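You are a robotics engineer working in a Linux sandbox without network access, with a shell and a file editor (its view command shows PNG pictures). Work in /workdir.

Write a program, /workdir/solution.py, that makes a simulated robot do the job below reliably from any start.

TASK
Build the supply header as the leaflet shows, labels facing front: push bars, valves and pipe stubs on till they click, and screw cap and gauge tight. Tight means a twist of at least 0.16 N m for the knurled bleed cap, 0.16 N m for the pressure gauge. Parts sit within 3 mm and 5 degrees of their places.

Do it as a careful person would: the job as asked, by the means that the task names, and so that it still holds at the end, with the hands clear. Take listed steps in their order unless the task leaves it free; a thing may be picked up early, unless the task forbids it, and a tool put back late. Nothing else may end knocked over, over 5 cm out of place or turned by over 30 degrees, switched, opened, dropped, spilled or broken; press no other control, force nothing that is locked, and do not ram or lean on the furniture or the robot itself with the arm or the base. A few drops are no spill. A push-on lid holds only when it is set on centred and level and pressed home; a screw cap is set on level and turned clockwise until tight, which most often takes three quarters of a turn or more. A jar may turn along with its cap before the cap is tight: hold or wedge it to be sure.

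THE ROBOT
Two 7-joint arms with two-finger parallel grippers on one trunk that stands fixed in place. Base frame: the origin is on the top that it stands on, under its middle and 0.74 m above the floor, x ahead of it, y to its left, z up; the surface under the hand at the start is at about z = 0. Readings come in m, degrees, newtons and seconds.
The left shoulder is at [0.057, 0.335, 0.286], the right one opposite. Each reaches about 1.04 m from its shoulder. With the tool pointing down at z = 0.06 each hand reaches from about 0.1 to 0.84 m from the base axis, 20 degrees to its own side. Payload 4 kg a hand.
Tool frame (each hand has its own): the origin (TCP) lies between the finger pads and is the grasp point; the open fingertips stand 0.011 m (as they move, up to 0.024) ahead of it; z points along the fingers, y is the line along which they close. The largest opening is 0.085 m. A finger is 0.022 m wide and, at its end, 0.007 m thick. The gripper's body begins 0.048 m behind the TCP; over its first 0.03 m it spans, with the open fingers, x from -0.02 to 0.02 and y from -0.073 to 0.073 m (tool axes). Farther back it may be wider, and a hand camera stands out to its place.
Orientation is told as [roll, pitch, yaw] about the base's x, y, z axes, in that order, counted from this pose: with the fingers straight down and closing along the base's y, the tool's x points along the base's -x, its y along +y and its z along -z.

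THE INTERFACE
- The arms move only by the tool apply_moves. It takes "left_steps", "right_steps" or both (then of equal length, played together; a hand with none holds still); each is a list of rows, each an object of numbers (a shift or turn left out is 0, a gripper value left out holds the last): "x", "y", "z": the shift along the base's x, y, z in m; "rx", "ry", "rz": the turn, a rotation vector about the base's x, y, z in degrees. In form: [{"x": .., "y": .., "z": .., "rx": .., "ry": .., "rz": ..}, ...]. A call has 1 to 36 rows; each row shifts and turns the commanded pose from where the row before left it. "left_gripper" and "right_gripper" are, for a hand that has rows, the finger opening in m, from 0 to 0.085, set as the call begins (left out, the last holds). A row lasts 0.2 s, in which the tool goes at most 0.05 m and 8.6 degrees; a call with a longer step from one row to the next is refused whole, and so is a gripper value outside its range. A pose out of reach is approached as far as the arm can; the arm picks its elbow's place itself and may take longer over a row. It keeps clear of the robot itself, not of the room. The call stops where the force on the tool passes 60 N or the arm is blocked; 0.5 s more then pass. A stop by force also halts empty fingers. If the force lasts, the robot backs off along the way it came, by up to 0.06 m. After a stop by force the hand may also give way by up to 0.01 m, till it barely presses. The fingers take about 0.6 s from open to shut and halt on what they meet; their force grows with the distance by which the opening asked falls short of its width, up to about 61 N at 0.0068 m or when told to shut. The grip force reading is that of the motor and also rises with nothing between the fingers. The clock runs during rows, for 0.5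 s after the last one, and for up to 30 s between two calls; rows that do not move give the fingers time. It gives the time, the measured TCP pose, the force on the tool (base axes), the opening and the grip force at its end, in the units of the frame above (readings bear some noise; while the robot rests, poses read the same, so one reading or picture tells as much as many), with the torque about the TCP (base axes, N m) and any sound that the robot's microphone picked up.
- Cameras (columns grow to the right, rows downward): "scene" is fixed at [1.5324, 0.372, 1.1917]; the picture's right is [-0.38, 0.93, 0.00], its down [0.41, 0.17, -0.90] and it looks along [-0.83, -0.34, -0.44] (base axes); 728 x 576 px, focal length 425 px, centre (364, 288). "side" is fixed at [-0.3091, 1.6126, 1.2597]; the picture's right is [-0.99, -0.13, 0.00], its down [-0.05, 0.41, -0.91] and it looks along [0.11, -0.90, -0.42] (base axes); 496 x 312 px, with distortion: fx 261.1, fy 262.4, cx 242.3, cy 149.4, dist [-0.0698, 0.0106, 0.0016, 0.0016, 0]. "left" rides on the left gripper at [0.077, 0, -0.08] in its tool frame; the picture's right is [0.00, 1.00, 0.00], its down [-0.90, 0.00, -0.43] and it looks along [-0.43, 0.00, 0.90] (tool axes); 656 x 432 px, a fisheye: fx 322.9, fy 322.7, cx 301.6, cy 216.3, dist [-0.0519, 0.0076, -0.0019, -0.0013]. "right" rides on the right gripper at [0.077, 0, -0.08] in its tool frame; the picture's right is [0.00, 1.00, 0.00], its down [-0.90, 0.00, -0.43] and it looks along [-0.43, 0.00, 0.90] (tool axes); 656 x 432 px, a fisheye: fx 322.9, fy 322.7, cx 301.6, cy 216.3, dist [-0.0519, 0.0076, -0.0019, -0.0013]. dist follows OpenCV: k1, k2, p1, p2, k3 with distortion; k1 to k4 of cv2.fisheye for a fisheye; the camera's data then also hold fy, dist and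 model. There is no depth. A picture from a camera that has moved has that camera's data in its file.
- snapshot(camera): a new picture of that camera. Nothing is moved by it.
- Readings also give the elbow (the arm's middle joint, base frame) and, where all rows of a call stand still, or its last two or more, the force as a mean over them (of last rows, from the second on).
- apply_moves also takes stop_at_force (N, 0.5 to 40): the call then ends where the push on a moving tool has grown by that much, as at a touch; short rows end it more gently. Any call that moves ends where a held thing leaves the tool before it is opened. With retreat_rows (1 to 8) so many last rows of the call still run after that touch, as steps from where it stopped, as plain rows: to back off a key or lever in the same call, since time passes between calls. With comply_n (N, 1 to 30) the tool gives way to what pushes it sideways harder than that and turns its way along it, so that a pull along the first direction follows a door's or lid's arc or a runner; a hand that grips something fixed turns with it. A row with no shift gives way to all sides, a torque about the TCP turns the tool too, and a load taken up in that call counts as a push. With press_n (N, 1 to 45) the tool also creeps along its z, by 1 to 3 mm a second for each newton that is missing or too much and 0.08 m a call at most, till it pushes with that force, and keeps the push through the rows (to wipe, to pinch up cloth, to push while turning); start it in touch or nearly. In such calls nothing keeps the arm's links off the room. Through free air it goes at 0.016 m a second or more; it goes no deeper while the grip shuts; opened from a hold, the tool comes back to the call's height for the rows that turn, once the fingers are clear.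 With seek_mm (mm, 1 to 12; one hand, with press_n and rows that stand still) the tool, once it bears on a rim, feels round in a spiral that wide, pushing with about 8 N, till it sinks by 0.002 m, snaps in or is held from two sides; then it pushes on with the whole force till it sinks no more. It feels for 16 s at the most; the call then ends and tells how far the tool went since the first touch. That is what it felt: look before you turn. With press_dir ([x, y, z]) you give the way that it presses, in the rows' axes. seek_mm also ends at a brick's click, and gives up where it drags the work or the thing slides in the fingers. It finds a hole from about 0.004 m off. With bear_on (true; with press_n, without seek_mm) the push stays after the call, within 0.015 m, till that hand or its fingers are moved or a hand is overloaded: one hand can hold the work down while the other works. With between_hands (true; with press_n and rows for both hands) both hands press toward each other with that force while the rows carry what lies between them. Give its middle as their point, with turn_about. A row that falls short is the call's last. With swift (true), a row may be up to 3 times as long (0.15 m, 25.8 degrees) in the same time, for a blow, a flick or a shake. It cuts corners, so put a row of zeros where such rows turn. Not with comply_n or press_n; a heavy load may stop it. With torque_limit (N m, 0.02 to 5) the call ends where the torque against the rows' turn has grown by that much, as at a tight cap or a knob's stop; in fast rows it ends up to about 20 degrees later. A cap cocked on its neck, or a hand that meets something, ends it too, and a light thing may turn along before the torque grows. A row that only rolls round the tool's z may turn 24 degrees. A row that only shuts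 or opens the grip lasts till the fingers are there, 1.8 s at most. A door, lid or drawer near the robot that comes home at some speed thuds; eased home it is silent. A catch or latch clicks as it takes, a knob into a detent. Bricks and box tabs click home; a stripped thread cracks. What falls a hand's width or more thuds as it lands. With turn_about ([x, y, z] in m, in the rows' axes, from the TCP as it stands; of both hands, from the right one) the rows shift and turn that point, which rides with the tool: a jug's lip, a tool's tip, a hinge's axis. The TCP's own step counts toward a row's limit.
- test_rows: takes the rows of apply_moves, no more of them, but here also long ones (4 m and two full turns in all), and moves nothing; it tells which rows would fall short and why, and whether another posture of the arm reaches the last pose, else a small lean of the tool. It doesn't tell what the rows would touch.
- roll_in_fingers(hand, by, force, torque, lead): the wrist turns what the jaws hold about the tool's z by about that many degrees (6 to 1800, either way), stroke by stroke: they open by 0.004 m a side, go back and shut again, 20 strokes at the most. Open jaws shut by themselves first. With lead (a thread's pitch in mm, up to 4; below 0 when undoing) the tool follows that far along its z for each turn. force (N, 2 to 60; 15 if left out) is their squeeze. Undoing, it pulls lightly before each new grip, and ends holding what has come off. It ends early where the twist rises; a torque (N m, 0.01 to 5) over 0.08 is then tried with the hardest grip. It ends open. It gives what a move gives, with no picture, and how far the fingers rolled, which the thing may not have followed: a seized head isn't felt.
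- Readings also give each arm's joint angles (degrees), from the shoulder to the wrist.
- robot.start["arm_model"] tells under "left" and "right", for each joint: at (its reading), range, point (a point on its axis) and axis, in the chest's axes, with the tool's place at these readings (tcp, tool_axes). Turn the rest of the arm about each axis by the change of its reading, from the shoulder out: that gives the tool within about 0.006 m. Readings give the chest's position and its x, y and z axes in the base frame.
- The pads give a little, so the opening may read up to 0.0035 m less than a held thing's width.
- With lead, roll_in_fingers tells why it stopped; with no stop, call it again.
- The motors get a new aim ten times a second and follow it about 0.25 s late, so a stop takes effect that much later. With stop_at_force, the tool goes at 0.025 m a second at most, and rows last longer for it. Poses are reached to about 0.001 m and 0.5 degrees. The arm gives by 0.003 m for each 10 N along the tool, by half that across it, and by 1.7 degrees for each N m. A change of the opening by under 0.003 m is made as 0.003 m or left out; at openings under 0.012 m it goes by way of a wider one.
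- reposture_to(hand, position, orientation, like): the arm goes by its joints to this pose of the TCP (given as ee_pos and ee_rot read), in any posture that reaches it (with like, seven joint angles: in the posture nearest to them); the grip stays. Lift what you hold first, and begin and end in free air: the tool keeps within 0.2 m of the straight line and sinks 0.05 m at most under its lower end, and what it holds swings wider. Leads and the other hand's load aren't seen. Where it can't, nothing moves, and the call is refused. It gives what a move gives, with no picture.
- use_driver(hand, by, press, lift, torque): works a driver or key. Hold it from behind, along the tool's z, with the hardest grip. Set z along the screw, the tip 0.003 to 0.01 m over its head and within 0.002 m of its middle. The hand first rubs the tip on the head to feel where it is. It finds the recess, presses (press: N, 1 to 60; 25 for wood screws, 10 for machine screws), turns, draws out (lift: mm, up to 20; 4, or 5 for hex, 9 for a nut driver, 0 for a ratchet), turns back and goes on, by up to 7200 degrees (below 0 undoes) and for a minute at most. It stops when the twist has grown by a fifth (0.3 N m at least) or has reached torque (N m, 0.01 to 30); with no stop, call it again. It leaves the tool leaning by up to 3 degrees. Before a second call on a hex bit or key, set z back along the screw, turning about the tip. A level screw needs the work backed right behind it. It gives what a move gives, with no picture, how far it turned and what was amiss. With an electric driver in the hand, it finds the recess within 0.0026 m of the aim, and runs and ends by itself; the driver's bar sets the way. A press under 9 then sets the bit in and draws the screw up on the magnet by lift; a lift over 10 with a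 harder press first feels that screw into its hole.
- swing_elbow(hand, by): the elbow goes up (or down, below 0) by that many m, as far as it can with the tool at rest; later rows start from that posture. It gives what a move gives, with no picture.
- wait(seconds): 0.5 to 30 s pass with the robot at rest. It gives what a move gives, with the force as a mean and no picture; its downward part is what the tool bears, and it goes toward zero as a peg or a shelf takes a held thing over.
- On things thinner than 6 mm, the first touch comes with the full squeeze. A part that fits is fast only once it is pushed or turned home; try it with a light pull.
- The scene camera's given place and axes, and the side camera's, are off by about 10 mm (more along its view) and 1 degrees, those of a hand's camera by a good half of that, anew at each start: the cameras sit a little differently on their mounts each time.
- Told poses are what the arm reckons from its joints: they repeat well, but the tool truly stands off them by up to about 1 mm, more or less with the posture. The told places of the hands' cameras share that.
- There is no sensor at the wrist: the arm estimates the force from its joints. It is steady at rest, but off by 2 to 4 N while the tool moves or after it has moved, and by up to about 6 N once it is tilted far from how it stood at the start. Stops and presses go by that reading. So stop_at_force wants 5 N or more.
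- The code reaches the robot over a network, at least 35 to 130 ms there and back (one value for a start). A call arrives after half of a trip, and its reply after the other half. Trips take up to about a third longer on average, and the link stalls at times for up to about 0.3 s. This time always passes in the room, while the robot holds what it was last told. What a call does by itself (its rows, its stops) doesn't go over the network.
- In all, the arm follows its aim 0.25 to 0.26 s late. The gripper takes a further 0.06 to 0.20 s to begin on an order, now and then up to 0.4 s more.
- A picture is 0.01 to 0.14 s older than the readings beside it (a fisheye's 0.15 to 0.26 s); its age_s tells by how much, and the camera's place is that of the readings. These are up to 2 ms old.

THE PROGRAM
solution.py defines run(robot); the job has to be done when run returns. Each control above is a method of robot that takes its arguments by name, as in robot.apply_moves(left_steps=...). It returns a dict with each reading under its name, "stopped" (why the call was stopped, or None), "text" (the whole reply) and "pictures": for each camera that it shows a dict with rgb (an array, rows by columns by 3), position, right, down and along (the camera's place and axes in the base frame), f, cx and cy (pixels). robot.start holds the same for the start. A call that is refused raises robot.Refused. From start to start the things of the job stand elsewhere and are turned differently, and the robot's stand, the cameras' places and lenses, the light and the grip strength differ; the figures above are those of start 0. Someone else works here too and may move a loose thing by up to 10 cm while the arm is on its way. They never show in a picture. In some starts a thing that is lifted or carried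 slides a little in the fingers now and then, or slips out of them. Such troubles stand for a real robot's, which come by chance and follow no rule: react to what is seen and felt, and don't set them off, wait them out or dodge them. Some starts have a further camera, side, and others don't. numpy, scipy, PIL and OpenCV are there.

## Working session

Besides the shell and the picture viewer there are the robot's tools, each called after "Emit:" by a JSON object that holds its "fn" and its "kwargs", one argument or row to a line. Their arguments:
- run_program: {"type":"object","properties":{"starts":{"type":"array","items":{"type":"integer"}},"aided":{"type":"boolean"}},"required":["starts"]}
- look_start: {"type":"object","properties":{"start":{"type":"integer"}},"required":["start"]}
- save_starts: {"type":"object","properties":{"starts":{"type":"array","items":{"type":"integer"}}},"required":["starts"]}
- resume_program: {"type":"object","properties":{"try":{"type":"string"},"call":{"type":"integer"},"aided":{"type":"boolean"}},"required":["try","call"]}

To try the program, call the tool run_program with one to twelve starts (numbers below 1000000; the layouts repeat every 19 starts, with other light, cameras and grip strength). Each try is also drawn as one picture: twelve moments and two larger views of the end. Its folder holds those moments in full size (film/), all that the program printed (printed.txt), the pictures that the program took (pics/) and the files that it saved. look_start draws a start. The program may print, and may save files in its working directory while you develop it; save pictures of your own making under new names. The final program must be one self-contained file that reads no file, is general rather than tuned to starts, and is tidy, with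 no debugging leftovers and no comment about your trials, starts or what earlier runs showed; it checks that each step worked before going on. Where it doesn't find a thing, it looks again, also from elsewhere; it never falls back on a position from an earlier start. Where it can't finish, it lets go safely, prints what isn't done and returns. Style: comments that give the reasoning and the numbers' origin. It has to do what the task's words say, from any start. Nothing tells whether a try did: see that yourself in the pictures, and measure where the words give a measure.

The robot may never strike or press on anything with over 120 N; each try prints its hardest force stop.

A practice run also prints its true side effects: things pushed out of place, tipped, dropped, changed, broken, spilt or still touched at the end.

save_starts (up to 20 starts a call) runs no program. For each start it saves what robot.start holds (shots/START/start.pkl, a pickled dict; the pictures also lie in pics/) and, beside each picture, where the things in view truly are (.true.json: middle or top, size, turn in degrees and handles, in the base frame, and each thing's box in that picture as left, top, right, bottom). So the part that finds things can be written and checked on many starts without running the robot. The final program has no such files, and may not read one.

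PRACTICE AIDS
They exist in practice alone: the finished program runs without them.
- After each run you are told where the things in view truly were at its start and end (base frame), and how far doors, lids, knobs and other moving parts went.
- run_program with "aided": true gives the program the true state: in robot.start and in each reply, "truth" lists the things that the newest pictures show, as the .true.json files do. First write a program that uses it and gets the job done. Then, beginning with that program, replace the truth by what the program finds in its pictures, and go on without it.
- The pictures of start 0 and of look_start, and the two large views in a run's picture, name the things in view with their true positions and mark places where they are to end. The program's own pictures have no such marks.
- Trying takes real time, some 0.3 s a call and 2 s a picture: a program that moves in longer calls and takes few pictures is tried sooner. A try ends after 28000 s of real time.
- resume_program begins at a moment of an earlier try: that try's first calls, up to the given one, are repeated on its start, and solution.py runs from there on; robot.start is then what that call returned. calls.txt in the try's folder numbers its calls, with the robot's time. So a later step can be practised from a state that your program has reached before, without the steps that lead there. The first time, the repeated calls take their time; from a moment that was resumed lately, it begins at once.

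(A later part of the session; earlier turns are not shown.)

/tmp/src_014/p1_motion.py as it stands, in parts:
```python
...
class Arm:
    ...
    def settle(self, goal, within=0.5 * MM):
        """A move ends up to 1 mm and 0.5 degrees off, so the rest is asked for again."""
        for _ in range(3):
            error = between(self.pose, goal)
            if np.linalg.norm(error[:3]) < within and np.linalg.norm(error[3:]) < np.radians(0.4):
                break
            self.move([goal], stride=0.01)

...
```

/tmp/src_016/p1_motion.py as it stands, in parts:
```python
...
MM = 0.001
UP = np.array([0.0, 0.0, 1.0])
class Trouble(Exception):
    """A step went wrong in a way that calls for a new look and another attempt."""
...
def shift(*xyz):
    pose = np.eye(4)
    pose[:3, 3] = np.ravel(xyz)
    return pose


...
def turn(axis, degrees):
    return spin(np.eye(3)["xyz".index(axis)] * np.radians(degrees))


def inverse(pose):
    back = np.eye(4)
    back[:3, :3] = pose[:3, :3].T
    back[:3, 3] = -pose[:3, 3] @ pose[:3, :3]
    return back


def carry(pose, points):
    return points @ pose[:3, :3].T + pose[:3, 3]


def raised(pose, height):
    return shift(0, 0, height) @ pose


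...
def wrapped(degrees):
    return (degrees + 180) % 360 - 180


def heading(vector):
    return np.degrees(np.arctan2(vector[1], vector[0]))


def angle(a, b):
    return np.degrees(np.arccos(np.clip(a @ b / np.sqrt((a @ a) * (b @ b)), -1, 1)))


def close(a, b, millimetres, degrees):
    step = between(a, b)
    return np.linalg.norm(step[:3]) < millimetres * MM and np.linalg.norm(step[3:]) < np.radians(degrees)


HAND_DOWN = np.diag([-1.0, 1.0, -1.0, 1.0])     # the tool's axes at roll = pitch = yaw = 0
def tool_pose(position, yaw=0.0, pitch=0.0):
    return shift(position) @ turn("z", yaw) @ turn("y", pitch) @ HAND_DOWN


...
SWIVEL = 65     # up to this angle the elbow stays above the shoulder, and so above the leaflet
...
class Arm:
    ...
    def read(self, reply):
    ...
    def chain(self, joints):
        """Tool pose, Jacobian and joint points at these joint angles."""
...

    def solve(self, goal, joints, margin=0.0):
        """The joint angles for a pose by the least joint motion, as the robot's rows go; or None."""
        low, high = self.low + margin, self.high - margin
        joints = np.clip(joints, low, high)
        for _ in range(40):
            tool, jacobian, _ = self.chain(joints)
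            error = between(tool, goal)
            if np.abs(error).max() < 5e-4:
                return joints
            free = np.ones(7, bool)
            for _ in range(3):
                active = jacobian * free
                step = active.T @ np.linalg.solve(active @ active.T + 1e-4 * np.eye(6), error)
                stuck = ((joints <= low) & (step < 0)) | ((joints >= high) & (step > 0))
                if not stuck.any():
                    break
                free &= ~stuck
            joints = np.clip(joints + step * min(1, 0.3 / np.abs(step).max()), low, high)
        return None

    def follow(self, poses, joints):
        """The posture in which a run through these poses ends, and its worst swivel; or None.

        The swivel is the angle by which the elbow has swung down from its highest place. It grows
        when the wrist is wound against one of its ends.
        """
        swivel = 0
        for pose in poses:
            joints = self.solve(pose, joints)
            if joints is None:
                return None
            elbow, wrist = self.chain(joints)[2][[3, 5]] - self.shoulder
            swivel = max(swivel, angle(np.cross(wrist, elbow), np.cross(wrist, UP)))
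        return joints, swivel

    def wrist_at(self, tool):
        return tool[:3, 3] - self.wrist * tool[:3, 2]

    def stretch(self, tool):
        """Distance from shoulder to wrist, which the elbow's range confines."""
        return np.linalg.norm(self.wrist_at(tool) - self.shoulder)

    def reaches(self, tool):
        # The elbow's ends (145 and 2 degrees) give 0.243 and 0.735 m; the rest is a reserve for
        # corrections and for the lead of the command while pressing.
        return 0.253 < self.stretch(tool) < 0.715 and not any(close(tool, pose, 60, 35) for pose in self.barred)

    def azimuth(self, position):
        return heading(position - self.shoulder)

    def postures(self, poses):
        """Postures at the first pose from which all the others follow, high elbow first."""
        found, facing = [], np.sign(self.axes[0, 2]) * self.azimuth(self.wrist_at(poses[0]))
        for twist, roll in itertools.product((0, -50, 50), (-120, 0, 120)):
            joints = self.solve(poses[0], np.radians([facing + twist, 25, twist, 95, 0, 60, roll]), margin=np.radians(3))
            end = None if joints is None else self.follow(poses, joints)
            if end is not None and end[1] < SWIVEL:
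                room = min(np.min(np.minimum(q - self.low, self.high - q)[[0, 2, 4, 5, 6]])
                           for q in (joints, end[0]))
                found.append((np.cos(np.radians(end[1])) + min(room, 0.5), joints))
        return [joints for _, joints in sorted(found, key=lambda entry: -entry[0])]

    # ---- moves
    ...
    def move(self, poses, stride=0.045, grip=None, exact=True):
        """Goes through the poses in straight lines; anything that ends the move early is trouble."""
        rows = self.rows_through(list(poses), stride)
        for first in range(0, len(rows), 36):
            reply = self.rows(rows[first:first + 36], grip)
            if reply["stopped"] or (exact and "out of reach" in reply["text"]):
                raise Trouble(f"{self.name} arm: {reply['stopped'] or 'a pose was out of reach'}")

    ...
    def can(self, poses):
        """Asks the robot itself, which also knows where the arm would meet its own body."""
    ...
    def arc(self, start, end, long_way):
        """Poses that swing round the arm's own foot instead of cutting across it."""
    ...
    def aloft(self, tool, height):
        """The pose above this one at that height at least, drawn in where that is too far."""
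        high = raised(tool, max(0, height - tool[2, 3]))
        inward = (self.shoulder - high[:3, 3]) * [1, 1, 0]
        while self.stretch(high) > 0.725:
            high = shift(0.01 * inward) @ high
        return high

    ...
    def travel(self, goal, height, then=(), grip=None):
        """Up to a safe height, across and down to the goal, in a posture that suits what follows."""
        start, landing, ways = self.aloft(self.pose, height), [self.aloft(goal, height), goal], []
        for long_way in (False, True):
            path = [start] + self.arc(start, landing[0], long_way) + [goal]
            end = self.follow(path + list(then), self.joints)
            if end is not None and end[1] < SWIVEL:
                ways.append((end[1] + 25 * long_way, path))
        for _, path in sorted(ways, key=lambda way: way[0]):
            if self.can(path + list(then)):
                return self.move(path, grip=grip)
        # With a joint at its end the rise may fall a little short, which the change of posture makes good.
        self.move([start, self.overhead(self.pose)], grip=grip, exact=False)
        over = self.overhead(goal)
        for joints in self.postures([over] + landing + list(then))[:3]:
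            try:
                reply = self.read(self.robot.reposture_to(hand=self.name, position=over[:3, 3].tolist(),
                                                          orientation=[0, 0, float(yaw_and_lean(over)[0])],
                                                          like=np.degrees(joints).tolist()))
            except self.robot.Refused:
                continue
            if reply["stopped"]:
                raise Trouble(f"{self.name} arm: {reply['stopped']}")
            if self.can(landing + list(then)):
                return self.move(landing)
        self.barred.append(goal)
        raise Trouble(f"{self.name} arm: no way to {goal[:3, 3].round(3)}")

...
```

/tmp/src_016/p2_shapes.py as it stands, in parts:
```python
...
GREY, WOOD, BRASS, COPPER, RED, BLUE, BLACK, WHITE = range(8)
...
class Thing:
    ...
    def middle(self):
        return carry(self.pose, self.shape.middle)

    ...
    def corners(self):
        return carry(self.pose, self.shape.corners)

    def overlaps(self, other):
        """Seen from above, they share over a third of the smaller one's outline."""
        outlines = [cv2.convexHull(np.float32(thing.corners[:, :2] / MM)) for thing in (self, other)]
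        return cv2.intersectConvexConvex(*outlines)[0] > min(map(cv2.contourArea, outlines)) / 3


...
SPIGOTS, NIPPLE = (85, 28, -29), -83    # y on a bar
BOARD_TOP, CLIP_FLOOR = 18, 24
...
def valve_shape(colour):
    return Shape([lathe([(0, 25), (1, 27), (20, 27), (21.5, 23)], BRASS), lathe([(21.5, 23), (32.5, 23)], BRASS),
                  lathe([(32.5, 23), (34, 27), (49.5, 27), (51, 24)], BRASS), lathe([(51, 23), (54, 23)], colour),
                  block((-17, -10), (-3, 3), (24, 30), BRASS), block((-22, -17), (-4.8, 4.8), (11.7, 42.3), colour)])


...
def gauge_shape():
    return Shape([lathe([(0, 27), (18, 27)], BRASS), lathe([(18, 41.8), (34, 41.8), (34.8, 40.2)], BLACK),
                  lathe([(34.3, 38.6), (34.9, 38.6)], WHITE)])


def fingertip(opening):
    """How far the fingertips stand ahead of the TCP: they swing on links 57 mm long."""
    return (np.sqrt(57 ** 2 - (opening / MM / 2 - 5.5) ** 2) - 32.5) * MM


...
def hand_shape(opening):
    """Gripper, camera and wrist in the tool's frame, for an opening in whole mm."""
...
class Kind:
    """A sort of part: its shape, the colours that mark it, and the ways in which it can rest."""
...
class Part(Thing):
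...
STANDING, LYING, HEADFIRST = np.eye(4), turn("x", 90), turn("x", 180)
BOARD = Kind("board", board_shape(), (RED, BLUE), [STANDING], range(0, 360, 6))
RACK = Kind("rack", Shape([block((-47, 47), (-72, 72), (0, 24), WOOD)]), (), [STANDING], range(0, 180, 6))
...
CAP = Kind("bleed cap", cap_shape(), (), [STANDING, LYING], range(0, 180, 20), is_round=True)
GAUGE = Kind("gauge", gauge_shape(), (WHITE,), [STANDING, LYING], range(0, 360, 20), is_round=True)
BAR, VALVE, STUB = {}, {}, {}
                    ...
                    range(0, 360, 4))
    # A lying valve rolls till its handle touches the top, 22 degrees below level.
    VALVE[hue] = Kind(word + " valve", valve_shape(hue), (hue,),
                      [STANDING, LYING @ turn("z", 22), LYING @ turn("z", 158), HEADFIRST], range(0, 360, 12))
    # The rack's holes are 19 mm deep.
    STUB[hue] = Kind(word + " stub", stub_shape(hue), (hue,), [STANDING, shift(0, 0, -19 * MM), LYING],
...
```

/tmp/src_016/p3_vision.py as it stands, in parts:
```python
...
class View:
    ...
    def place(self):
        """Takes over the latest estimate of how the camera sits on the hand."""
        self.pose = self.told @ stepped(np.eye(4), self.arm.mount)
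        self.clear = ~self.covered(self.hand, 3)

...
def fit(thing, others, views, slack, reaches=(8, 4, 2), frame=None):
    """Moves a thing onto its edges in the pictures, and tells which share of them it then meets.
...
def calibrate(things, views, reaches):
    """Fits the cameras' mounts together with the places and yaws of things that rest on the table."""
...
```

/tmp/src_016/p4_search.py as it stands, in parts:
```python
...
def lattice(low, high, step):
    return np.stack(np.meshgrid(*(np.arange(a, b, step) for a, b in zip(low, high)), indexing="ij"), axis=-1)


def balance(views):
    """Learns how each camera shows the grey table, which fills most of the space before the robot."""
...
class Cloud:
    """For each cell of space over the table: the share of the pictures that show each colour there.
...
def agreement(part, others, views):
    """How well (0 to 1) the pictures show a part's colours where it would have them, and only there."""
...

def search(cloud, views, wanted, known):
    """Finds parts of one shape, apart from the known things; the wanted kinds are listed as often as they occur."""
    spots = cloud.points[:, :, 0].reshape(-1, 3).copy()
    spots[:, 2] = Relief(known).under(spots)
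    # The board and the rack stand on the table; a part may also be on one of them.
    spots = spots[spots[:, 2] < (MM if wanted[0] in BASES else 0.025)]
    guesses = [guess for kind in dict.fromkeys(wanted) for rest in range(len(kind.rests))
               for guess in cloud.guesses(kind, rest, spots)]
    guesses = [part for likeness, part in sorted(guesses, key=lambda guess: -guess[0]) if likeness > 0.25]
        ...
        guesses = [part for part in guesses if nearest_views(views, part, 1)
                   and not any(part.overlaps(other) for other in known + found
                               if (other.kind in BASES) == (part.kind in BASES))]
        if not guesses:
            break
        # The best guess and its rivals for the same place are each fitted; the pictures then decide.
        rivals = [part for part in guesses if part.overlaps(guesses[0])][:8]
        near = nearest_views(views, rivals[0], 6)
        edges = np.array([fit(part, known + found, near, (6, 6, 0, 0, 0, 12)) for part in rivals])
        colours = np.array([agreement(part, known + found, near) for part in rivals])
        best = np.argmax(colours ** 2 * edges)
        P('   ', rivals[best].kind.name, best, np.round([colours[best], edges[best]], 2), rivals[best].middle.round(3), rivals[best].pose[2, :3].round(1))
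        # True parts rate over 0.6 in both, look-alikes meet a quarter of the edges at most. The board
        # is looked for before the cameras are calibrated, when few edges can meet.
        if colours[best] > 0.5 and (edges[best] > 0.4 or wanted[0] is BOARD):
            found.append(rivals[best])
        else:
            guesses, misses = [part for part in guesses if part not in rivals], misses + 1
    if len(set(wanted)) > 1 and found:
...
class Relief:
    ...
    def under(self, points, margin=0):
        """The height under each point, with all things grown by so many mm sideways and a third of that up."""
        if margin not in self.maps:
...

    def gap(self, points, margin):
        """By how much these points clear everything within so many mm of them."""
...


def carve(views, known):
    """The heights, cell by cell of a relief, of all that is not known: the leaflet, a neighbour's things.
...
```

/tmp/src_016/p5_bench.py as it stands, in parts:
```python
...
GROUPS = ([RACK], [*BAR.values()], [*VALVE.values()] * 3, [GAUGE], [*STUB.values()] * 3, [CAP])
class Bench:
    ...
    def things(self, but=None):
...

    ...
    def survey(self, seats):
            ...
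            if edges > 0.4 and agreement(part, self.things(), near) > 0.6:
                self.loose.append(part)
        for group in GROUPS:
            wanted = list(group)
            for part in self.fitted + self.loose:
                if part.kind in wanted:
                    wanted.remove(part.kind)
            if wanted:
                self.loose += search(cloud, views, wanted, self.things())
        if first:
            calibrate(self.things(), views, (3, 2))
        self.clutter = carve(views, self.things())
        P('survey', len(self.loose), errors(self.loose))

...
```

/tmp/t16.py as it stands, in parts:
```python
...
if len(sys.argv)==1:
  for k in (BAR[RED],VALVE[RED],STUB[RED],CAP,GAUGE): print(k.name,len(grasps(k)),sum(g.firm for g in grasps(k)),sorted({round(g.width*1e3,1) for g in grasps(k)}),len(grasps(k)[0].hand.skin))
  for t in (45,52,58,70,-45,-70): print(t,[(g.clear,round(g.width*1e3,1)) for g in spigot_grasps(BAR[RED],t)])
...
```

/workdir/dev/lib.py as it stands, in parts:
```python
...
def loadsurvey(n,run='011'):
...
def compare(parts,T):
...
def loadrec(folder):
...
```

```bash
cd /workdir && python3 - <<'E'
import re
def sub(f,a,b,n=1):
    s=open(f).read(); assert s.count(a)>=1,(f,a[:60]); assert n!=1 or s.count(a)==1,(f,a[:60],s.count(a)); open(f,'w').write(s.replace(a,b))
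f='src/p1_motion.py'
sub(f,"joints + step * min(1, 0.3 / np.abs(step).max()), low, high)","joints + step / max(1, np.abs(step).max() / 0.3), low, high)")
sub(f,'''    def follow(self, poses, joints):
        """The posture in which a run through these poses ends, and its worst swivel; or None.

        The swivel is the angle by which the elbow has swung down from its highest place. It grows
        when the wrist is wound against one of its ends.
        """
        swivel = 0
        for pose in poses:
            joints = self.solve(pose, joints)
            if joints is None:
                return None
            elbow, wrist = self.chain(joints)[2][[3, 5]] - self.shoulder
            swivel = max(swivel, angle(np.cross(wrist, elbow), np.cross(wrist, UP)))
        return joints, swivel
''','''    def room(self, joints):
        """Degrees from each joint to its nearer end, but for the elbow, which goes by the reach alone."""
        return np.degrees(np.delete(np.minimum(joints - self.low, self.high - joints), 3))

    def follow(self, poses, joints, reserve):
        """How handy a run through these poses is from this posture (more is better), or None if it fails.

        No joint may come within the reserve of its end, where the arm would make do by swinging its
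        elbow in a way that is hard to foresee. The swivel is the elbow's angle from its highest place.
        """
        swivel, least = 0, 30
        needed = np.minimum(self.room(joints) - 0.5, reserve)
        for pose in poses:
            joints = self.solve(pose, joints)
            if joints is None or (self.room(joints) < needed).any():
                return None
            elbow, wrist = self.chain(joints)[2][[3, 5]] - self.shoulder
            swivel = max(swivel, angle(np.cross(wrist, elbow), np.cross(wrist, UP)))
            least = min(least, self.room(joints).min())
        return least / 60 + np.cos(np.radians(swivel)) if swivel < SWIVEL else None
''')
sub(f,'''    def postures(self, poses):
        """Postures at the first pose from which all the others follow, high elbow first."""
        found, facing = [], np.sign(self.axes[0, 2]) * self.azimuth(self.wrist_at(poses[0]))
        for twist, roll in itertools.product((0, -50, 50), (-120, 0, 120)):
            joints = self.solve(poses[0], np.radians([facing + twist, 25, twist, 95, 0, 60, roll]), margin=np.radians(3))
            end = None if joints is None else self.follow(poses, joints)
            if end is not None and end[1] < SWIVEL:
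                room = min(np.min(np.minimum(q - self.low, self.high - q)[[0, 2, 4, 5, 6]])
                           for q in (joints, end[0]))
                found.append((np.cos(np.radians(end[1])) + min(room, 0.5), joints))
        return [joints for _, joints in sorted(found, key=lambda entry: -entry[0])]
''','''    def postures(self, poses, reserve):
        """Distinct postures at the first pose from which all the others follow, the handiest first."""
        tried, found, facing = [], [], np.sign(self.axes[0, 2]) * self.azimuth(self.wrist_at(poses[0]))
        for twist, roll in itertools.product((0, -50, 50), (-120, 0, 120)):
            joints = self.solve(poses[0], np.radians([facing + twist, 25, twist, 95, 0, 60, roll]), reserve)
            if joints is not None and all(np.abs(joints - other).max() > np.radians(15) for other in tried):
                tried.append(joints)
                found.append((self.follow(poses, joints, reserve), joints))
        return [joints for _, joints in sorted((entry for entry in found if entry[0]), key=lambda entry: -entry[0])]
''')
sub(f,'''    def solve(self, goal, joints, margin=0.0):
        """The joint angles for a pose by the least joint motion, as the robot's rows go; or None."""
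        low, high = self.low + margin, self.high - margin
''','''    def solve(self, goal, joints, reserve=0):
        """The joint angles for a pose by the least joint motion, as the robot's rows go; or None."""
        margin = np.radians(reserve) * (np.arange(7) != 3)
        low, high = self.low + margin, self.high - margin
''')
sub(f,'''        start, landing, ways = self.aloft(self.pose, height), [self.aloft(goal, height), goal], []
        for long_way in (False, True):
            path = [start] + self.arc(start, landing[0], long_way) + [goal]
            end = self.follow(path + list(then), self.joints)
            if end is not None and end[1] < SWIVEL:
                ways.append((end[1] + 25 * long_way, path))
        for _, path in sorted(ways, key=lambda way: way[0]):
            if self.can(path + list(then)):
                return self.move(path, grip=grip)
''','''        start, landing = self.aloft(self.pose, height), [self.aloft(goal, height), goal]
        for long_way in (False, True):
            path = [start] + self.arc(start, landing[0], long_way) + [goal]
            if self.follow(path + list(then), self.joints, 3) and self.can(path + list(then)):
                return self.move(path, grip=grip)
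''')
sub(f,"self.postures([over] + landing + list(then))[:3]","self.postures([over] + landing + list(then), 3)[:3]")

f='src/p2_shapes.py'
sub(f,'''    # A lying valve rolls till its handle touches the top, 22 degrees below level.
    VALVE[hue] = Kind(word + " valve", valve_shape(hue), (hue,),
                      [STANDING, LYING @ turn("z", 22), LYING @ turn("z", 158), HEADFIRST], range(0, 360, 12))
''','''    # A lying valve mostly rolls till its handle touches the top, 22 degrees below level, but need not.
    VALVE[hue] = Kind(word + " valve", valve_shape(hue), (hue,),
                      [STANDING, *(LYING @ turn("z", roll) for roll in (22, 158, -34, -90, -146)), HEADFIRST],
                      range(0, 360, 12))
''')
sub(f,'''GAUGE = Kind("gauge", gauge_shape(), (WHITE,), [STANDING, LYING], range(0, 360, 20), is_round=True)''','''GAUGE = Kind("gauge", gauge_shape(), (WHITE,), [STANDING, LYING, HEADFIRST], range(0, 360, 20), is_round=True)''')

f='src/p4_search.py'
sub(f,'''def search(cloud, views, wanted, known):''','''def settle(part, others, views, fallen):
    """Fits a guess, and gives its shares of edges and colours met.

    It rests level, unless it may have fallen and fits clearly better rolled or propped on something.
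    """
    edges = fit(part, others, views, (6, 6, 0, 0, 0, 12))
    if fallen and edges < 0.75:
        free = Part(part.kind, part.pose)
        free_edges = fit(free, others, views, (6, 6, 6, 20, 20, 12), (12, 8, 6, 4, 2))
        if free_edges > edges + 0.1 and free.corners[:, 2].min() > -2 * MM:
            part.pose, edges = free.pose, free_edges
    return edges, agreement(part, others, views)


def search(cloud, views, wanted, known, fallen=False):''')
sub(f,'''        edges = np.array([fit(part, known + found, near, (6, 6, 0, 0, 0, 12)) for part in rivals])
        colours = np.array([agreement(part, known + found, near) for part in rivals])
''','''        edges, colours = np.transpose([settle(part, known + found, near, fallen) for part in rivals])
''')
f='src/p5_bench.py'
sub(f,"search(cloud, views, wanted, self.things())","search(cloud, views, wanted, self.things(), fallen=not first and group != [RACK])")
E
cat > /tmp/t8.py <<'E'
exec(open('/workdir/dev/lib.py').read())
import os
for f in sys.argv[1:]:
    L=[]
    def P(*a): L.append(a)
    V,arms,T,rec=loadrec(f) if int(f[5:8])>11 else (*loadsurvey(int(f[-3:])),0); t0=time.time(); V=V[:12]
    balance(V)
    board=search(Cloud(V,(0.05,-0.5,0),(0.55,0.9,0.05),0.006),V,[BOARD],[])[0]
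    calibrate([board],V,(12,8,4,2,2)); y=board.pose[1,3]; t1=time.time()
    c=Cloud(V,(0.0,y-.55,0),(0.56,y+.55,0.08),0.0035); t2=time.time()
    known=[board]
    for k in GROUPS:
        known+=search(c,V,k,known)
    t3=time.time()
    m0=[a.mount.copy() for a in arms.values()]; calibrate(known,V,(3,2)); t4=time.time()
    H=carve(V,known); t5=time.time()
    r=compare(known,T); bad=[x for x in r if isinstance(x,str) or x[1]>2 or abs(x[2])>3 or abs(x[3])>3]
    low={}
    for a in L: low.setdefault(a[1].split()[-1],[]).append(a[3])
    ly=[(p.kind.name,round(heading(p.pose[2,:2]))) for p in known if abs(p.pose[2,2])<.5]
    print(f[-3:],'t',np.diff([t0,t1,t2,t3,t4,t5]).round().astype(int),[x if isinstance(x,str) else tuple(map(str,x)) for x in bad],' '.join(f'{n}{len(v)}:{np.min(v,0)[0]}/{np.min(v,0)[1]}' for n,v in low.items()),ly,flush=True)
    pickle.dump(dict(parts=[(p.kind.name,p.pose) for p in known],mount={k:a.mount for k,a in arms.items()},grey={k:a.grey for k,a in arms.items()},H=H),open(f+'/found.pkl','wb'))
E
export OMP_NUM_THREADS=1 OPENBLAS_NUM_THREADS=1
(python3 /tmp/t8.py runs/016_start{133,145,146,147} > /tmp/o1 2>&1 &  python3 /tmp/t8.py runs/016_start{148,150,151} runs/015_start130 > /tmp/o2 2>&1; wait); cat /tmp/o1 /tmp/o2
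```

```text
Traceback (most recent call last):
  File "/tmp/t8.py", line 19, in <module>
    for a in L: low.setdefault(a[1].split()[-1],[]).append(a[3])
                               ~^^^
IndexError: tuple index out of range
Traceback (most recent call last):
  File "/tmp/t8.py", line 19, in <module>
    for a in L: low.setdefault(a[1].split()[-1],[]).append(a[3])
                               ~^^^
IndexError: tuple index out of range
```

```bash
cd /workdir && sed -i 's/def P(\*a): L.append(a)/def P(*a): len(a)>3 and L.append(a)/' /tmp/t8.py; export OMP_NUM_THREADS=1 OPENBLAS_NUM_THREADS=1
(python3 /tmp/t8.py runs/016_start{133,145,146,147} > /tmp/o1 2>&1 &  python3 /tmp/t8.py runs/016_start{148,150,151} runs/015_start130 > /tmp/o2 2>&1; wait); cat /tmp/o1 /tmp/o2
```

```text
133 t [10  8 68  2  4] [] board1:0.81/0.16 rack1:0.85/0.84 bar2:0.78/0.83 valve6:0.67/0.81 gauge1:0.89/0.91 stub6:0.74/0.88 cap1:0.87/0.94 [('blue valve', -68)]
145 t [ 7  6 68  2  3] [] board1:0.91/0.43 rack1:0.85/0.81 bar2:0.76/0.82 valve6:0.81/0.79 gauge1:0.9/0.89 stub6:0.75/0.84 cap1:0.84/0.92 [('red valve', -68), ('blue valve', -68)]
146 t [ 8  6 64  3  4] [] board1:0.88/0.33 rack1:0.84/0.76 bar2:0.77/0.78 valve6:0.84/0.78 gauge1:0.88/0.84 stub6:0.79/0.86 cap1:0.77/0.92 [('blue valve', -68)]
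147 t [ 7  6 55  3  4] [] board1:0.89/0.42 rack1:0.85/0.77 bar2:0.77/0.8 valve6:0.85/0.79 gauge1:0.85/0.89 stub7:0.06/0.01 cap1:0.94/0.96 [('red valve', -68)]
148 t [10  7 92  3  4] [] board1:0.9/0.4 rack1:0.85/0.85 bar2:0.81/0.83 valve9:0.6/0.12 gauge1:0.87/0.91 stub6:0.74/0.84 cap1:0.93/0.95 [('red valve', -68)]
150 t [ 9  7 63  2  4] [] board1:0.87/0.35 rack1:0.86/0.86 bar2:0.79/0.81 valve6:0.87/0.8 gauge1:0.89/0.84 stub6:0.68/0.84 cap1:0.87/0.93 [('red valve', -68), ('blue valve', -68)]
151 t [ 7  6 63  3  5] [('red valve', '2.1', '0.5', '0'), ('red valve', '2.1', '-0.3', '0')] board1:0.87/0.22 rack1:0.86/0.84 bar2:0.79/0.8 valve6:0.84/0.84 gauge1:0.89/0.92 stub6:0.68/0.84 cap1:0.85/0.95 []
130 t [10  6 54  2  3] [] board1:0.89/0.29 rack1:0.85/0.87 bar2:0.78/0.84 valve6:0.86/0.85 gauge1:0.89/0.97 stub6:0.79/0.9 cap1:0.91/0.95 [('red valve', -68)]
```

```bash
cd /workdir && cat > src/p6_plan.py <<'E'


# ----------------------------------------------------------------------------------------------
# Grasps, and the way from where a part rests to its seat
# ----------------------------------------------------------------------------------------------

HOVER = 0.08    # this far above a grasp the fingertips clear the tallest part, and the camera sees it well
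LIFT = 0.03     # a part is then out of the rack's holes or the clips
# Costs only rank the choices: about 1 is an easy move, 3 a tight or awkward one.
DETOUR = 6      # setting a part down on the way, which is worth it to avoid a tight squeeze at both ends
FIT, SET_DOWN, TIP_UP, TURN, SHOVE = range(5)


class Grasp:
    """A way to hold a part. It is firm if the part can be pushed or screwed home in it.

    The fingers close level across the frame's z axis and reach depth mm beyond the pivot; the hand is
    tilted about the line along which they close.
    """

    def __init__(self, kind, pivot, depth, azimuth, tilt, firm=False, frame=STANDING):
        tips = (frame @ shift(np.multiply(pivot, MM)) @ turn("z", azimuth) @ turn("y", tilt) @ HAND_DOWN
                @ shift(0, 0, depth * MM))
        points = carry(inverse(tips), np.vstack([solid.points for solid in kind.shape.solids]))
        # What lies between the pads (22 x 38 mm) decides the width, a valve's handle too.
        between_pads = ((np.abs(points[:, 0]) < 12 * MM) & (points[:, 2] < 0.5 * MM) & (points[:, 2] > -38 * MM)
                        & (np.abs(points[:, 1]) < 42.5 * MM))
        low, high = points[between_pads, 1].min(), points[between_pads, 1].max()
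        self.width, self.opening = high - low, high - low + 12 * MM
        self.pose = tips @ shift(0, (low + high) / 2, -fingertip(self.width))
        self.firm = firm and abs(low + high) < MM
        # The hand as it comes down, and the fingertips once more, as they stand farther out when shut.
        hand, shut = (hand_shape(round(opening / MM)) for opening in (self.opening, self.width))
        self.skin = np.vstack([hand.skin, shut.skin[shut.skin[:, 2] > fingertip(self.opening)]])
        points = carry(inverse(self.pose), kind.shape.skin)
        self.clear = not any((points @ solid.planes[:, :3].T + solid.planes[:, 3] < MM).all(axis=1).any()
                             for solid in hand.solids)
        # A valve's turn is measured best with its handle on the camera's side.
        self.cost = 1.0 * (kind in VALVE.values() and self.firm and self.pose[0, 0] > 0)


def deepest(height, lean):
    """How far leaning fingers may reach beyond a point at this height, and stay 2.5 mm off the top."""
    return (height - 2.5 - 11 * abs(np.sin(np.radians(lean)))) / np.cos(np.radians(lean))


def sides(kind):
    """The azimuths from which a lying part is taken: a valve has its handle under a pad, or upright."""
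    return (0,) if kind.round else (68, 112, 180, 248, 292)


@functools.cache
def grasps(kind):
    """All the grasps in which a part of this kind can be carried."""
    found = []
    if kind in BAR.values():
        # Between the two middle spigots, which is at its centre of mass: as it stands, and on either side.
        for azimuth, tilt in itertools.product((90, 270), (0, 15, -15, 30, -30)):
            found.append(Grasp(kind, (0, 0, 16), deepest(15, tilt), azimuth, tilt, firm=True))
            found += [Grasp(kind, (0, 0, 3), deepest(15, tilt), azimuth, tilt,
                            frame=shift(0, 0, 13 * MM) @ turn("y", side)) for side in (90, -90)]
        return [grasp for grasp in found if grasp.clear]
    # From above. A valve is taken by both collars if there is room, since it then can't cock in the
    # fingers; beside the gauge there may be room for no more than the fingertips. Turned by over
    # 20 degrees, a pad would catch its handle.
    if kind in VALVE.values():
        pivot, depths, tilts, azimuths = 42, (25, 21, 9, 4), range(-30, 31, 15), (0, 17, -17, 180, 197, 163)
    elif kind in STUB.values():
        pivot, depths, tilts, azimuths = 56, (19,), range(-30, 31, 10), (0,)
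    else:
        pivot, depths, tilts, azimuths = (9, (7,), (0,), (0,)) if kind is CAP else (26, (11,), (0,), (0,))
    for depth, azimuth, tilt in itertools.product(depths, azimuths, tilts):
        found.append(Grasp(kind, (0, 0, pivot), depth, azimuth, tilt, firm=True))
        found[-1].cost += (depths[0] - depth) ** 2 / 120
    # From the side or aslant, as it can be held while it lies, with the hand either way round.
    length, radius = kind.shape.corners[:, 2].max() / MM, kind.shape.corners[:, 1].max() / MM
    for azimuth, tilt, flip in itertools.product(sides(kind), range(30, 136, 15), (0, 1)):
        pivot = length / 2 + min(8.5, length / 4) * np.cos(np.radians(tilt))
        found.append(Grasp(kind, (0, 0, pivot), deepest(radius, 90 - tilt), azimuth + 180 * flip, tilt * (-1) ** flip))
    # By its ends, to get it away from something that it lies against.
    for azimuth, flip in itertools.product(sides(kind), (0, 180)):
        found.append(Grasp(kind, (0, 0, 0), deepest(radius, 15), 90 + flip, 0,
                           frame=shift(0, 0, length / 2 * MM) @ turn("z", azimuth) @ turn("y", 90)))
    return [grasp for grasp in found if grasp.clear]


def crowding(relief, points):
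    """What it costs to have these points of the hand there: the nearer to other things, the more."""
    if relief.gap(points, 2) < 0.5 * MM:
        return np.inf
    return sum(cost for margin, cost in ((6, 3), (12, 1), (24, 0.5)) if relief.gap(points, margin) < 0.5 * MM)


def effort(arm, tool):
    """What it costs an arm to come down to this pose.

    An arm is stiffest in the middle of its reach. Its wrist is at its ends with the hand turned
    straight away from its shoulder, and within about 0.13 m of the other shoulder the arms would meet.
    """
    if not (arm.reaches(tool) and arm.reaches(raised(tool, HOVER))):
        return np.inf
    wrist = arm.wrist_at(tool)
    outward = abs(wrapped(heading(-tool[:3, 0]) - arm.azimuth(wrist)))
    apart = min(np.linalg.norm((point - arm.shoulder * [1, -1, 1])[:2]) for point in (wrist, tool[:3, 3]))
    return (np.interp(arm.stretch(tool), (0.25, 0.265, 0.3, 0.6, 0.72), (4, 0.9, 0.2, 0.2, 1.4))
            + np.interp(outward, (0, 25, 180), (3, 0.4, 0)) + np.interp(apart, (0.11, 0.2), (9, 0)))


def handiest(choices, bench):
    """The arm and the pose that are easiest, out of pairs of a cost and a pose of the tool."""
    cost, arm, tool = min(((cost + effort(arm, tool) + arm.parked, arm, tool)
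                           for (cost, tool), arm in itertools.product(choices, bench.arms)), key=lambda entry: entry[0])
    if cost == np.inf:
        raise Trouble(f"neither arm gets to {tool[:3, 3].round(3)}")
    return arm, tool


class Place:
    """A pose of a part, with the cost and the tool's pose for holding it there by each arm and grasp."""

    def __init__(self, kind, pose, arms, relief, is_seat=False):
        self.pose, self.is_seat = pose, is_seat
        self.costs, self.tools = np.full((len(arms), len(grasps(kind))), np.inf), {}
        if kind not in BAR.values() and abs(pose[2, 2]) < 0.8:
            # However a lying part is rolled, it is taken as from the nearest of its sides.
            pose = pose @ turn("z", min((wrapped(heading(pose[2]) - side) for side in sides(kind)), key=abs))
        spins = [pose @ turn("z", spun) for spun in (range(0, 360, 15) if kind.round else (0,))]
        for (g, grasp), spun in itertools.product(enumerate(grasps(kind)), spins):
            tool = spun @ grasp.pose
            # The fingers close level, so that they come down on either side of the part.
            if abs(tool[2, 1]) > 0.1 or tool[2, 2] > -0.45 or (is_seat and not grasp.firm):
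                continue
            efforts = [effort(arm, tool) for arm in arms]
            if min(efforts) == np.inf:
                continue
            room, lean = crowding(relief, carry(tool, grasp.skin)), (angle(tool[:3, 2], -UP) / 30) ** 2
            # At a seat the neighbours are known to 1 mm and fixed, but an upright hand pushes straightest.
            cost = 0.4 * room + 2 * lean if is_seat else room + lean
            for a in np.flatnonzero(np.add(efforts, cost) < self.costs[:, g]):
                self.costs[a, g], self.tools[a, g] = efforts[a] + cost, tool


def free_places(kind, bench, relief, counts):
    """So many poses for each of a kind's first rests, on the table or the board and with room all round."""
    y = bench.board.middle[1]
    spots = lattice((0.13, y - 0.34, 0), (0.46, y + 0.35, MM), 0.02).reshape(-1, 3)
    spots[:, 2] = relief.under(spots)
    spots = spots[(spots[:, 2] < (BOARD_TOP + 1) * MM) & (relief.under(spots, 24) < spots[:, 2] + 9 * MM)]
    places = []
    for rest, count in zip(kind.rests, counts):
        skin, fitting = carry(rest, kind.shape.skin[::3]), []
        for index in np.random.default_rng(0).permutation(len(spots) * 12)[:3000]:
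            if len(fitting) == count:
                break
            pose = shift(spots[index // 12]) @ turn("z", 30 * (index % 12))
            points, top = carry(pose, skin), pose[2, 3]
            if (np.abs(relief.under(points) - top).max() < MM and relief.under(points, 12).max() < top + 5 * MM
                    and points[:, 2].min() > top - MM):
                fitting.append(pose @ rest)
        for pose in fitting:
            places.append(Place(kind, pose, bench.arms, relief))
            places[-1].costs += sum(relief.gap(carry(raised(pose, 0.014), kind.shape.skin), margin) < 0
                                    for margin in (20, 36))
    return places


def resting_places(kind, bench, relief):
    counts = ((60, 0, 30) if kind in STUB.values() else (60, 30) if kind.round else
              (150, 40, 40) if kind in VALVE.values() else (100, 40, 40))
    return free_places(kind, bench, relief, counts)


def safe_height(arm, start, end, relief, load=np.zeros((0, 3))):
    """No higher than it takes for hand and load to pass 20 mm over all that is within 36 mm of the way."""
    points = np.vstack([hand_shape(85).skin, load])
    path = [start] + arm.arc(start, end, False) + arm.arc(start, end, True)
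    return max(pose[2, 3] - relief.gap(carry(pose, points), 36) for pose in path) + 8 * MM


class Move:
    """One arm takes a part in one grasp, and brings it through these poses of the tool to the goal."""

    def __init__(self, how, cost, part, arm, grasp, tools, goal):
        self.how, self.cost, self.part, self.arm, self.grasp = how, cost, part, arm, grasp
        self.tools, self.origin, self.goal, self.path = tools, part.pose, goal, None

    def possible(self, bench):
        """Looks for a path that the arm can go in one posture, as changing it would swing the load high and fast."""
        arm, start, end, paths = self.arm, self.tools[0], self.tools[-1], [self.tools]
        if self.how in (FIT, SET_DOWN):
            load = carry(inverse(start) @ self.origin, self.part.shape.skin)
            height = safe_height(arm, raised(start, LIFT), raised(end, LIFT), bench.relief(but=self.part), load)
            ends = [arm.aloft(raised(tool, LIFT), height) for tool in (start, end)]
            paths = [[start, ends[0]] + arm.arc(*ends, long_way) + [end] for long_way in (False, True)]
        for self.path in paths:
            if arm.postures([raised(start, HOVER)] + self.path, 7):
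                return True
            self.cost += 1      # turning the long way round
        return False


def cheapest(moves, bench):
    """The best of the moves that the arms can make, or None."""
    best = None
    for move in sorted(moves, key=lambda move: move.cost)[:80]:
        bound = best.cost if best else np.inf
        if move.cost < bound and move.possible(bench) and move.cost < bound:
            best = move
    return best


def carries(part, here, places, onward, bench):
    """For each arm and grasp, the best of the moves to these places, from which going on costs onward."""
    # Of two places the nearer is better.
    moves, onward = [], np.add(onward, [2 * np.linalg.norm((place.pose - part.pose)[:2, 3]) * (not place.is_seat)
                                        for place in places])
    for (a, arm), (g, grasp) in itertools.product(enumerate(bench.arms), enumerate(grasps(part.kind))):
        costs = onward + [place.costs[a, g] for place in places] + here.costs[a, g]
        for p in np.argsort(costs)[:3]:
            if costs[p] < np.inf:
                # Changing arms takes some ten seconds.
                moves.append(Move(FIT if places[p].is_seat else SET_DOWN, costs[p] + grasp.cost + 0.3 * arm.parked,
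                                  part, arm, grasp, [here.tools[a, g], places[p].tools[a, g]], places[p].pose))
    return moves


def ways_to_seat(part, seat, bench, via_table):
    """The first moves of ways to the seat, which may lead over up to three places on the table."""
    kind, relief = part.kind, bench.relief(but=part)
    places = [Place(kind, seat, bench.arms, relief, is_seat=True)]
    if via_table:
        places += resting_places(kind, bench, relief)
    costs = np.array([place.costs + [grasp.cost for grasp in grasps(kind)] for place in places])
    onward = np.r_[0, np.full(len(places) - 1, np.inf)]
    for _ in range(3):
        arrival = (costs + onward[:, None, None]).min(axis=0)
        onward[1:] = (costs[1:] + arrival).min(axis=(1, 2), initial=np.inf) + DETOUR
    return carries(part, Place(kind, part.pose, bench.arms, relief), places, onward, bench)


@functools.cache
def spigot_grasps(kind, tilt):
    # 43 mm up and 4 mm deep, leaning fingertips stay clear of both the spigot's collar and the table.
    return [Grasp(kind, (0, y, 43), 4, azimuth, tilt * side)
            for y in SPIGOTS[1:] for azimuth, side in ((0, 1), (180, -1))]


def tippings(part, pose, bench, relief):
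    """Moves that roll a bar, lying at this pose, upright over its lower edge.

    Only a spigot can be held all the way, and in that grip the bar's 4 N would swing it round, so the
    edge stays 1.5 mm over the table. From 49 degrees on, the bar falls upright by itself; 65 are the
    least that leave a reserve. Drawing the edge along by up to the bar's width saves room.
    """
    side, moves = np.sign(pose[2, 0]), []
    edge = shift(-13 * side * MM, 0, 0)

    def rolled(degrees, drawn):
        return shift(drawn * pose[:3, 2]) @ pose @ edge @ turn("y", side * degrees) @ inverse(edge)

    for roll, drawn in itertools.product((90, 77, 65), (0, 13 * MM, 26 * MM)):
        way = [pose] + [raised(rolled(share * roll, share * drawn), 1.5 * MM) for share in np.linspace(0, 1, 21)[1:]]
        goal = rolled(90, drawn)
        swept = np.vstack([carry(raised(there, MM), part.shape.skin) for there in (way[10], way[-1], goal)])
        cost = crowding(relief, swept) + (90 - roll) / 15 + drawn / 0.02
        for lean in {roll - 45, roll // 2, 45} if cost < np.inf else ():
            for grasp, arm in itertools.product(spigot_grasps(part.kind, side * (90 - lean)), bench.arms):
                tools = [there @ grasp.pose for there in way]
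                total = cost + max(effort(arm, tool) for tool in tools[::10])
                if total < np.inf:
                    total += crowding(relief, np.vstack([carry(tool, grasp.skin) for tool in tools[::10]]))
                    moves.append(Move(TIP_UP, total, part, arm, grasp, tools, goal))
    return moves


def ways_upright(part, bench, via_table):
    """For a bar on its side: tip it up where it lies, or first carry it to where there is more room."""
    relief = bench.relief(but=part)
    moves = tippings(part, part.pose, bench, relief) if abs(part.pose[2, 0]) > 0.998 else []
    if via_table:
        places = free_places(part.kind, bench, relief, (0, 40, 40))
        onward = [min((move.cost for move in tippings(part, place.pose, bench, relief)), default=np.inf) + DETOUR
                  for place in places]
        moves += carries(part, Place(part.kind, part.pose, bench.arms, relief), places, onward, bench)
    return moves


def shoves(part, bench):
    """Moves in which shut fingertips push a part that can't be taken to where it has more room."""
    relief, with_part, hand, moves = bench.relief(but=part), bench.relief(), hand_shape(0).skin, []
    skin = carry(part.pose, part.shape.skin)
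    # Drawn in a little, or it could not slide along what it touches.
    core, floor = skin + 0.2 * (part.middle - skin) * [1, 1, 0], skin[:, 2].min()
    for direction in range(0, 360, 15):
        along, ends = turn("z", direction)[:3, 0], []
        for length in np.arange(0.01, 0.15, 0.01):
            if relief.gap(core + length * along, 0) < -3 * MM:
                break
            tight = sum(relief.under(skin + length * along, margin).max() > floor + 0.015 for margin in (6, 12, 24, 36))
            ends.append((2 * tight + length / 0.04, length))
        # A push along the part or square to it keeps it from turning off the fingertips.
        askew = abs(np.sin(np.radians(2 * (direction - heading(part.pose[:3, np.argmin(np.abs(part.pose[2, 1:3])) + 1])))))
        for height, yaw, pitch in itertools.product((3, 9, 20), range(0, 360, 90), (0, 20, -20)) if ends[2:] else ():
            cost, length = min(ends[2:])
            tips = tool_pose([*part.middle[:2], floor + (height + abs(pitch) / 5) * MM], direction + yaw, pitch)
            inside = tips @ shift(0, 0, -fingertip(0))
            # The fingers come down at the first spot behind the part that is free by 4 mm.
            behind = (shift(-back * along) @ inside for back in np.arange(0, part.shape.radius + 0.03, 2 * MM))
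            start = next((tool for tool in behind if with_part.gap(carry(tool, hand), 4) > 0), None)
            if start is None or start is inside or tips[2, 3] > skin[:, 2].max() - 6 * MM:
                continue
            tools = [shift(share * (length + 4 * MM) * along) @ start for share in np.linspace(0, 1, 8)]
            cost += 2 * askew + height / 10 + abs(pitch) / 20 + crowding(relief, np.vstack([carry(t, hand) for t in tools]))
            moves += [Move(SHOVE, cost + max(effort(arm, start), effort(arm, tools[-1])), part, arm, None, tools, None)
                      for arm in bench.arms]
    return moves


def turnings(valve, yaw, bench):
    """Moves that turn a seated valve by so many degrees.

    With their tips 3 mm above the handle, the fingers hold the upper collar from any side, even past a stub.
    """
    relief, moves = bench.relief(but=valve), []
    for azimuth, tilt in itertools.product(range(0, 360, 15), (0, 10, -10)):
        grasp = Grasp(valve.kind, (0, 0, 45), 0, azimuth, tilt)
        tools = [valve.pose @ turn("z", turned) @ grasp.pose for turned in (0, yaw)]
        cost = abs(tilt) / 5 + crowding(relief, np.vstack([carry(tool, grasp.skin) for tool in tools]))
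        moves += [Move(TURN, cost + effort(arm, tools[0]) + arm.parked, valve, arm, grasp, tools, None)
                  for arm in bench.arms if grasp.clear]
    return moves


def on_seat(part, seat):
    return np.linalg.norm((part.pose - seat)[:2, 3]) < 5 * MM and part.pose[2, 2] > 0.9


def choose_move(kind, seat, bench):
    """The first move for whichever loose part of this kind gets to the seat most easily."""
    parts = [part for part in bench.loose if part.kind is kind]
    if not parts:
        raise Trouble(f"no {kind.name} is to be seen")
    # One that is on the board goes first, before the header grows round it.
    parts = [part for part in parts if part.overlaps(bench.board)] or parts
    for via_table in (False, True):
        moves = []
        for part in parts:
            if kind in BAR.values() and part.pose[2, 2] < 0.5:
                moves += ways_upright(part, bench, via_table)
            else:
                moves += ways_to_seat(part, seat, bench, via_table)
        best = cheapest(moves, bench)
        if best and (via_table or best.cost < 2 * DETOUR):
            return best
    best = cheapest([move for part in parts if not on_seat(part, seat) for move in shoves(part, bench)], bench)
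    if best is None:
        raise Trouble(f"no {kind.name} can be got to its seat")
    return best
E
sed -i 's/len(grasps(k)\[0\].hand.skin)/len(grasps(k)[0].skin)/' /tmp/t16.py; export OMP_NUM_THREADS=1 OPENBLAS_NUM_THREADS=1; python3 /tmp/t16.py
```

```text
red bar 30 10 [np.float64(26.2)] 872
red valve 210 120 [np.float64(26.9), np.float64(27.0), np.float64(35.7), np.float64(54.0)] 892
red stub 25 7 [np.float64(14.9), np.float64(16.7), np.float64(70.8)] 884
bleed cap 19 1 [np.float64(17.6), np.float64(27.8)] 894
gauge 19 1 [np.float64(34.9), np.float64(41.6)] 912
45 [(True, np.float64(15.1)), (True, np.float64(15.1)), (True, np.float64(15.1)), (True, np.float64(15.1))]
52 [(True, np.float64(15.1)), (True, np.float64(15.1)), (True, np.float64(15.1)), (True, np.float64(15.1))]
58 [(True, np.float64(15.1)), (True, np.float64(15.1)), (True, np.float64(15.1)), (True, np.float64(15.1))]
70 [(True, np.float64(15.1)), (True, np.float64(15.1)), (True, np.float64(15.1)), (True, np.float64(15.1))]
-45 [(True, np.float64(15.1)), (True, np.float64(15.1)), (True, np.float64(15.1)), (True, np.float64(15.1))]
-70 [(True, np.float64(15.1)), (True, np.float64(15.1)), (True, np.float64(15.1)), (True, np.float64(15.1))]
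```

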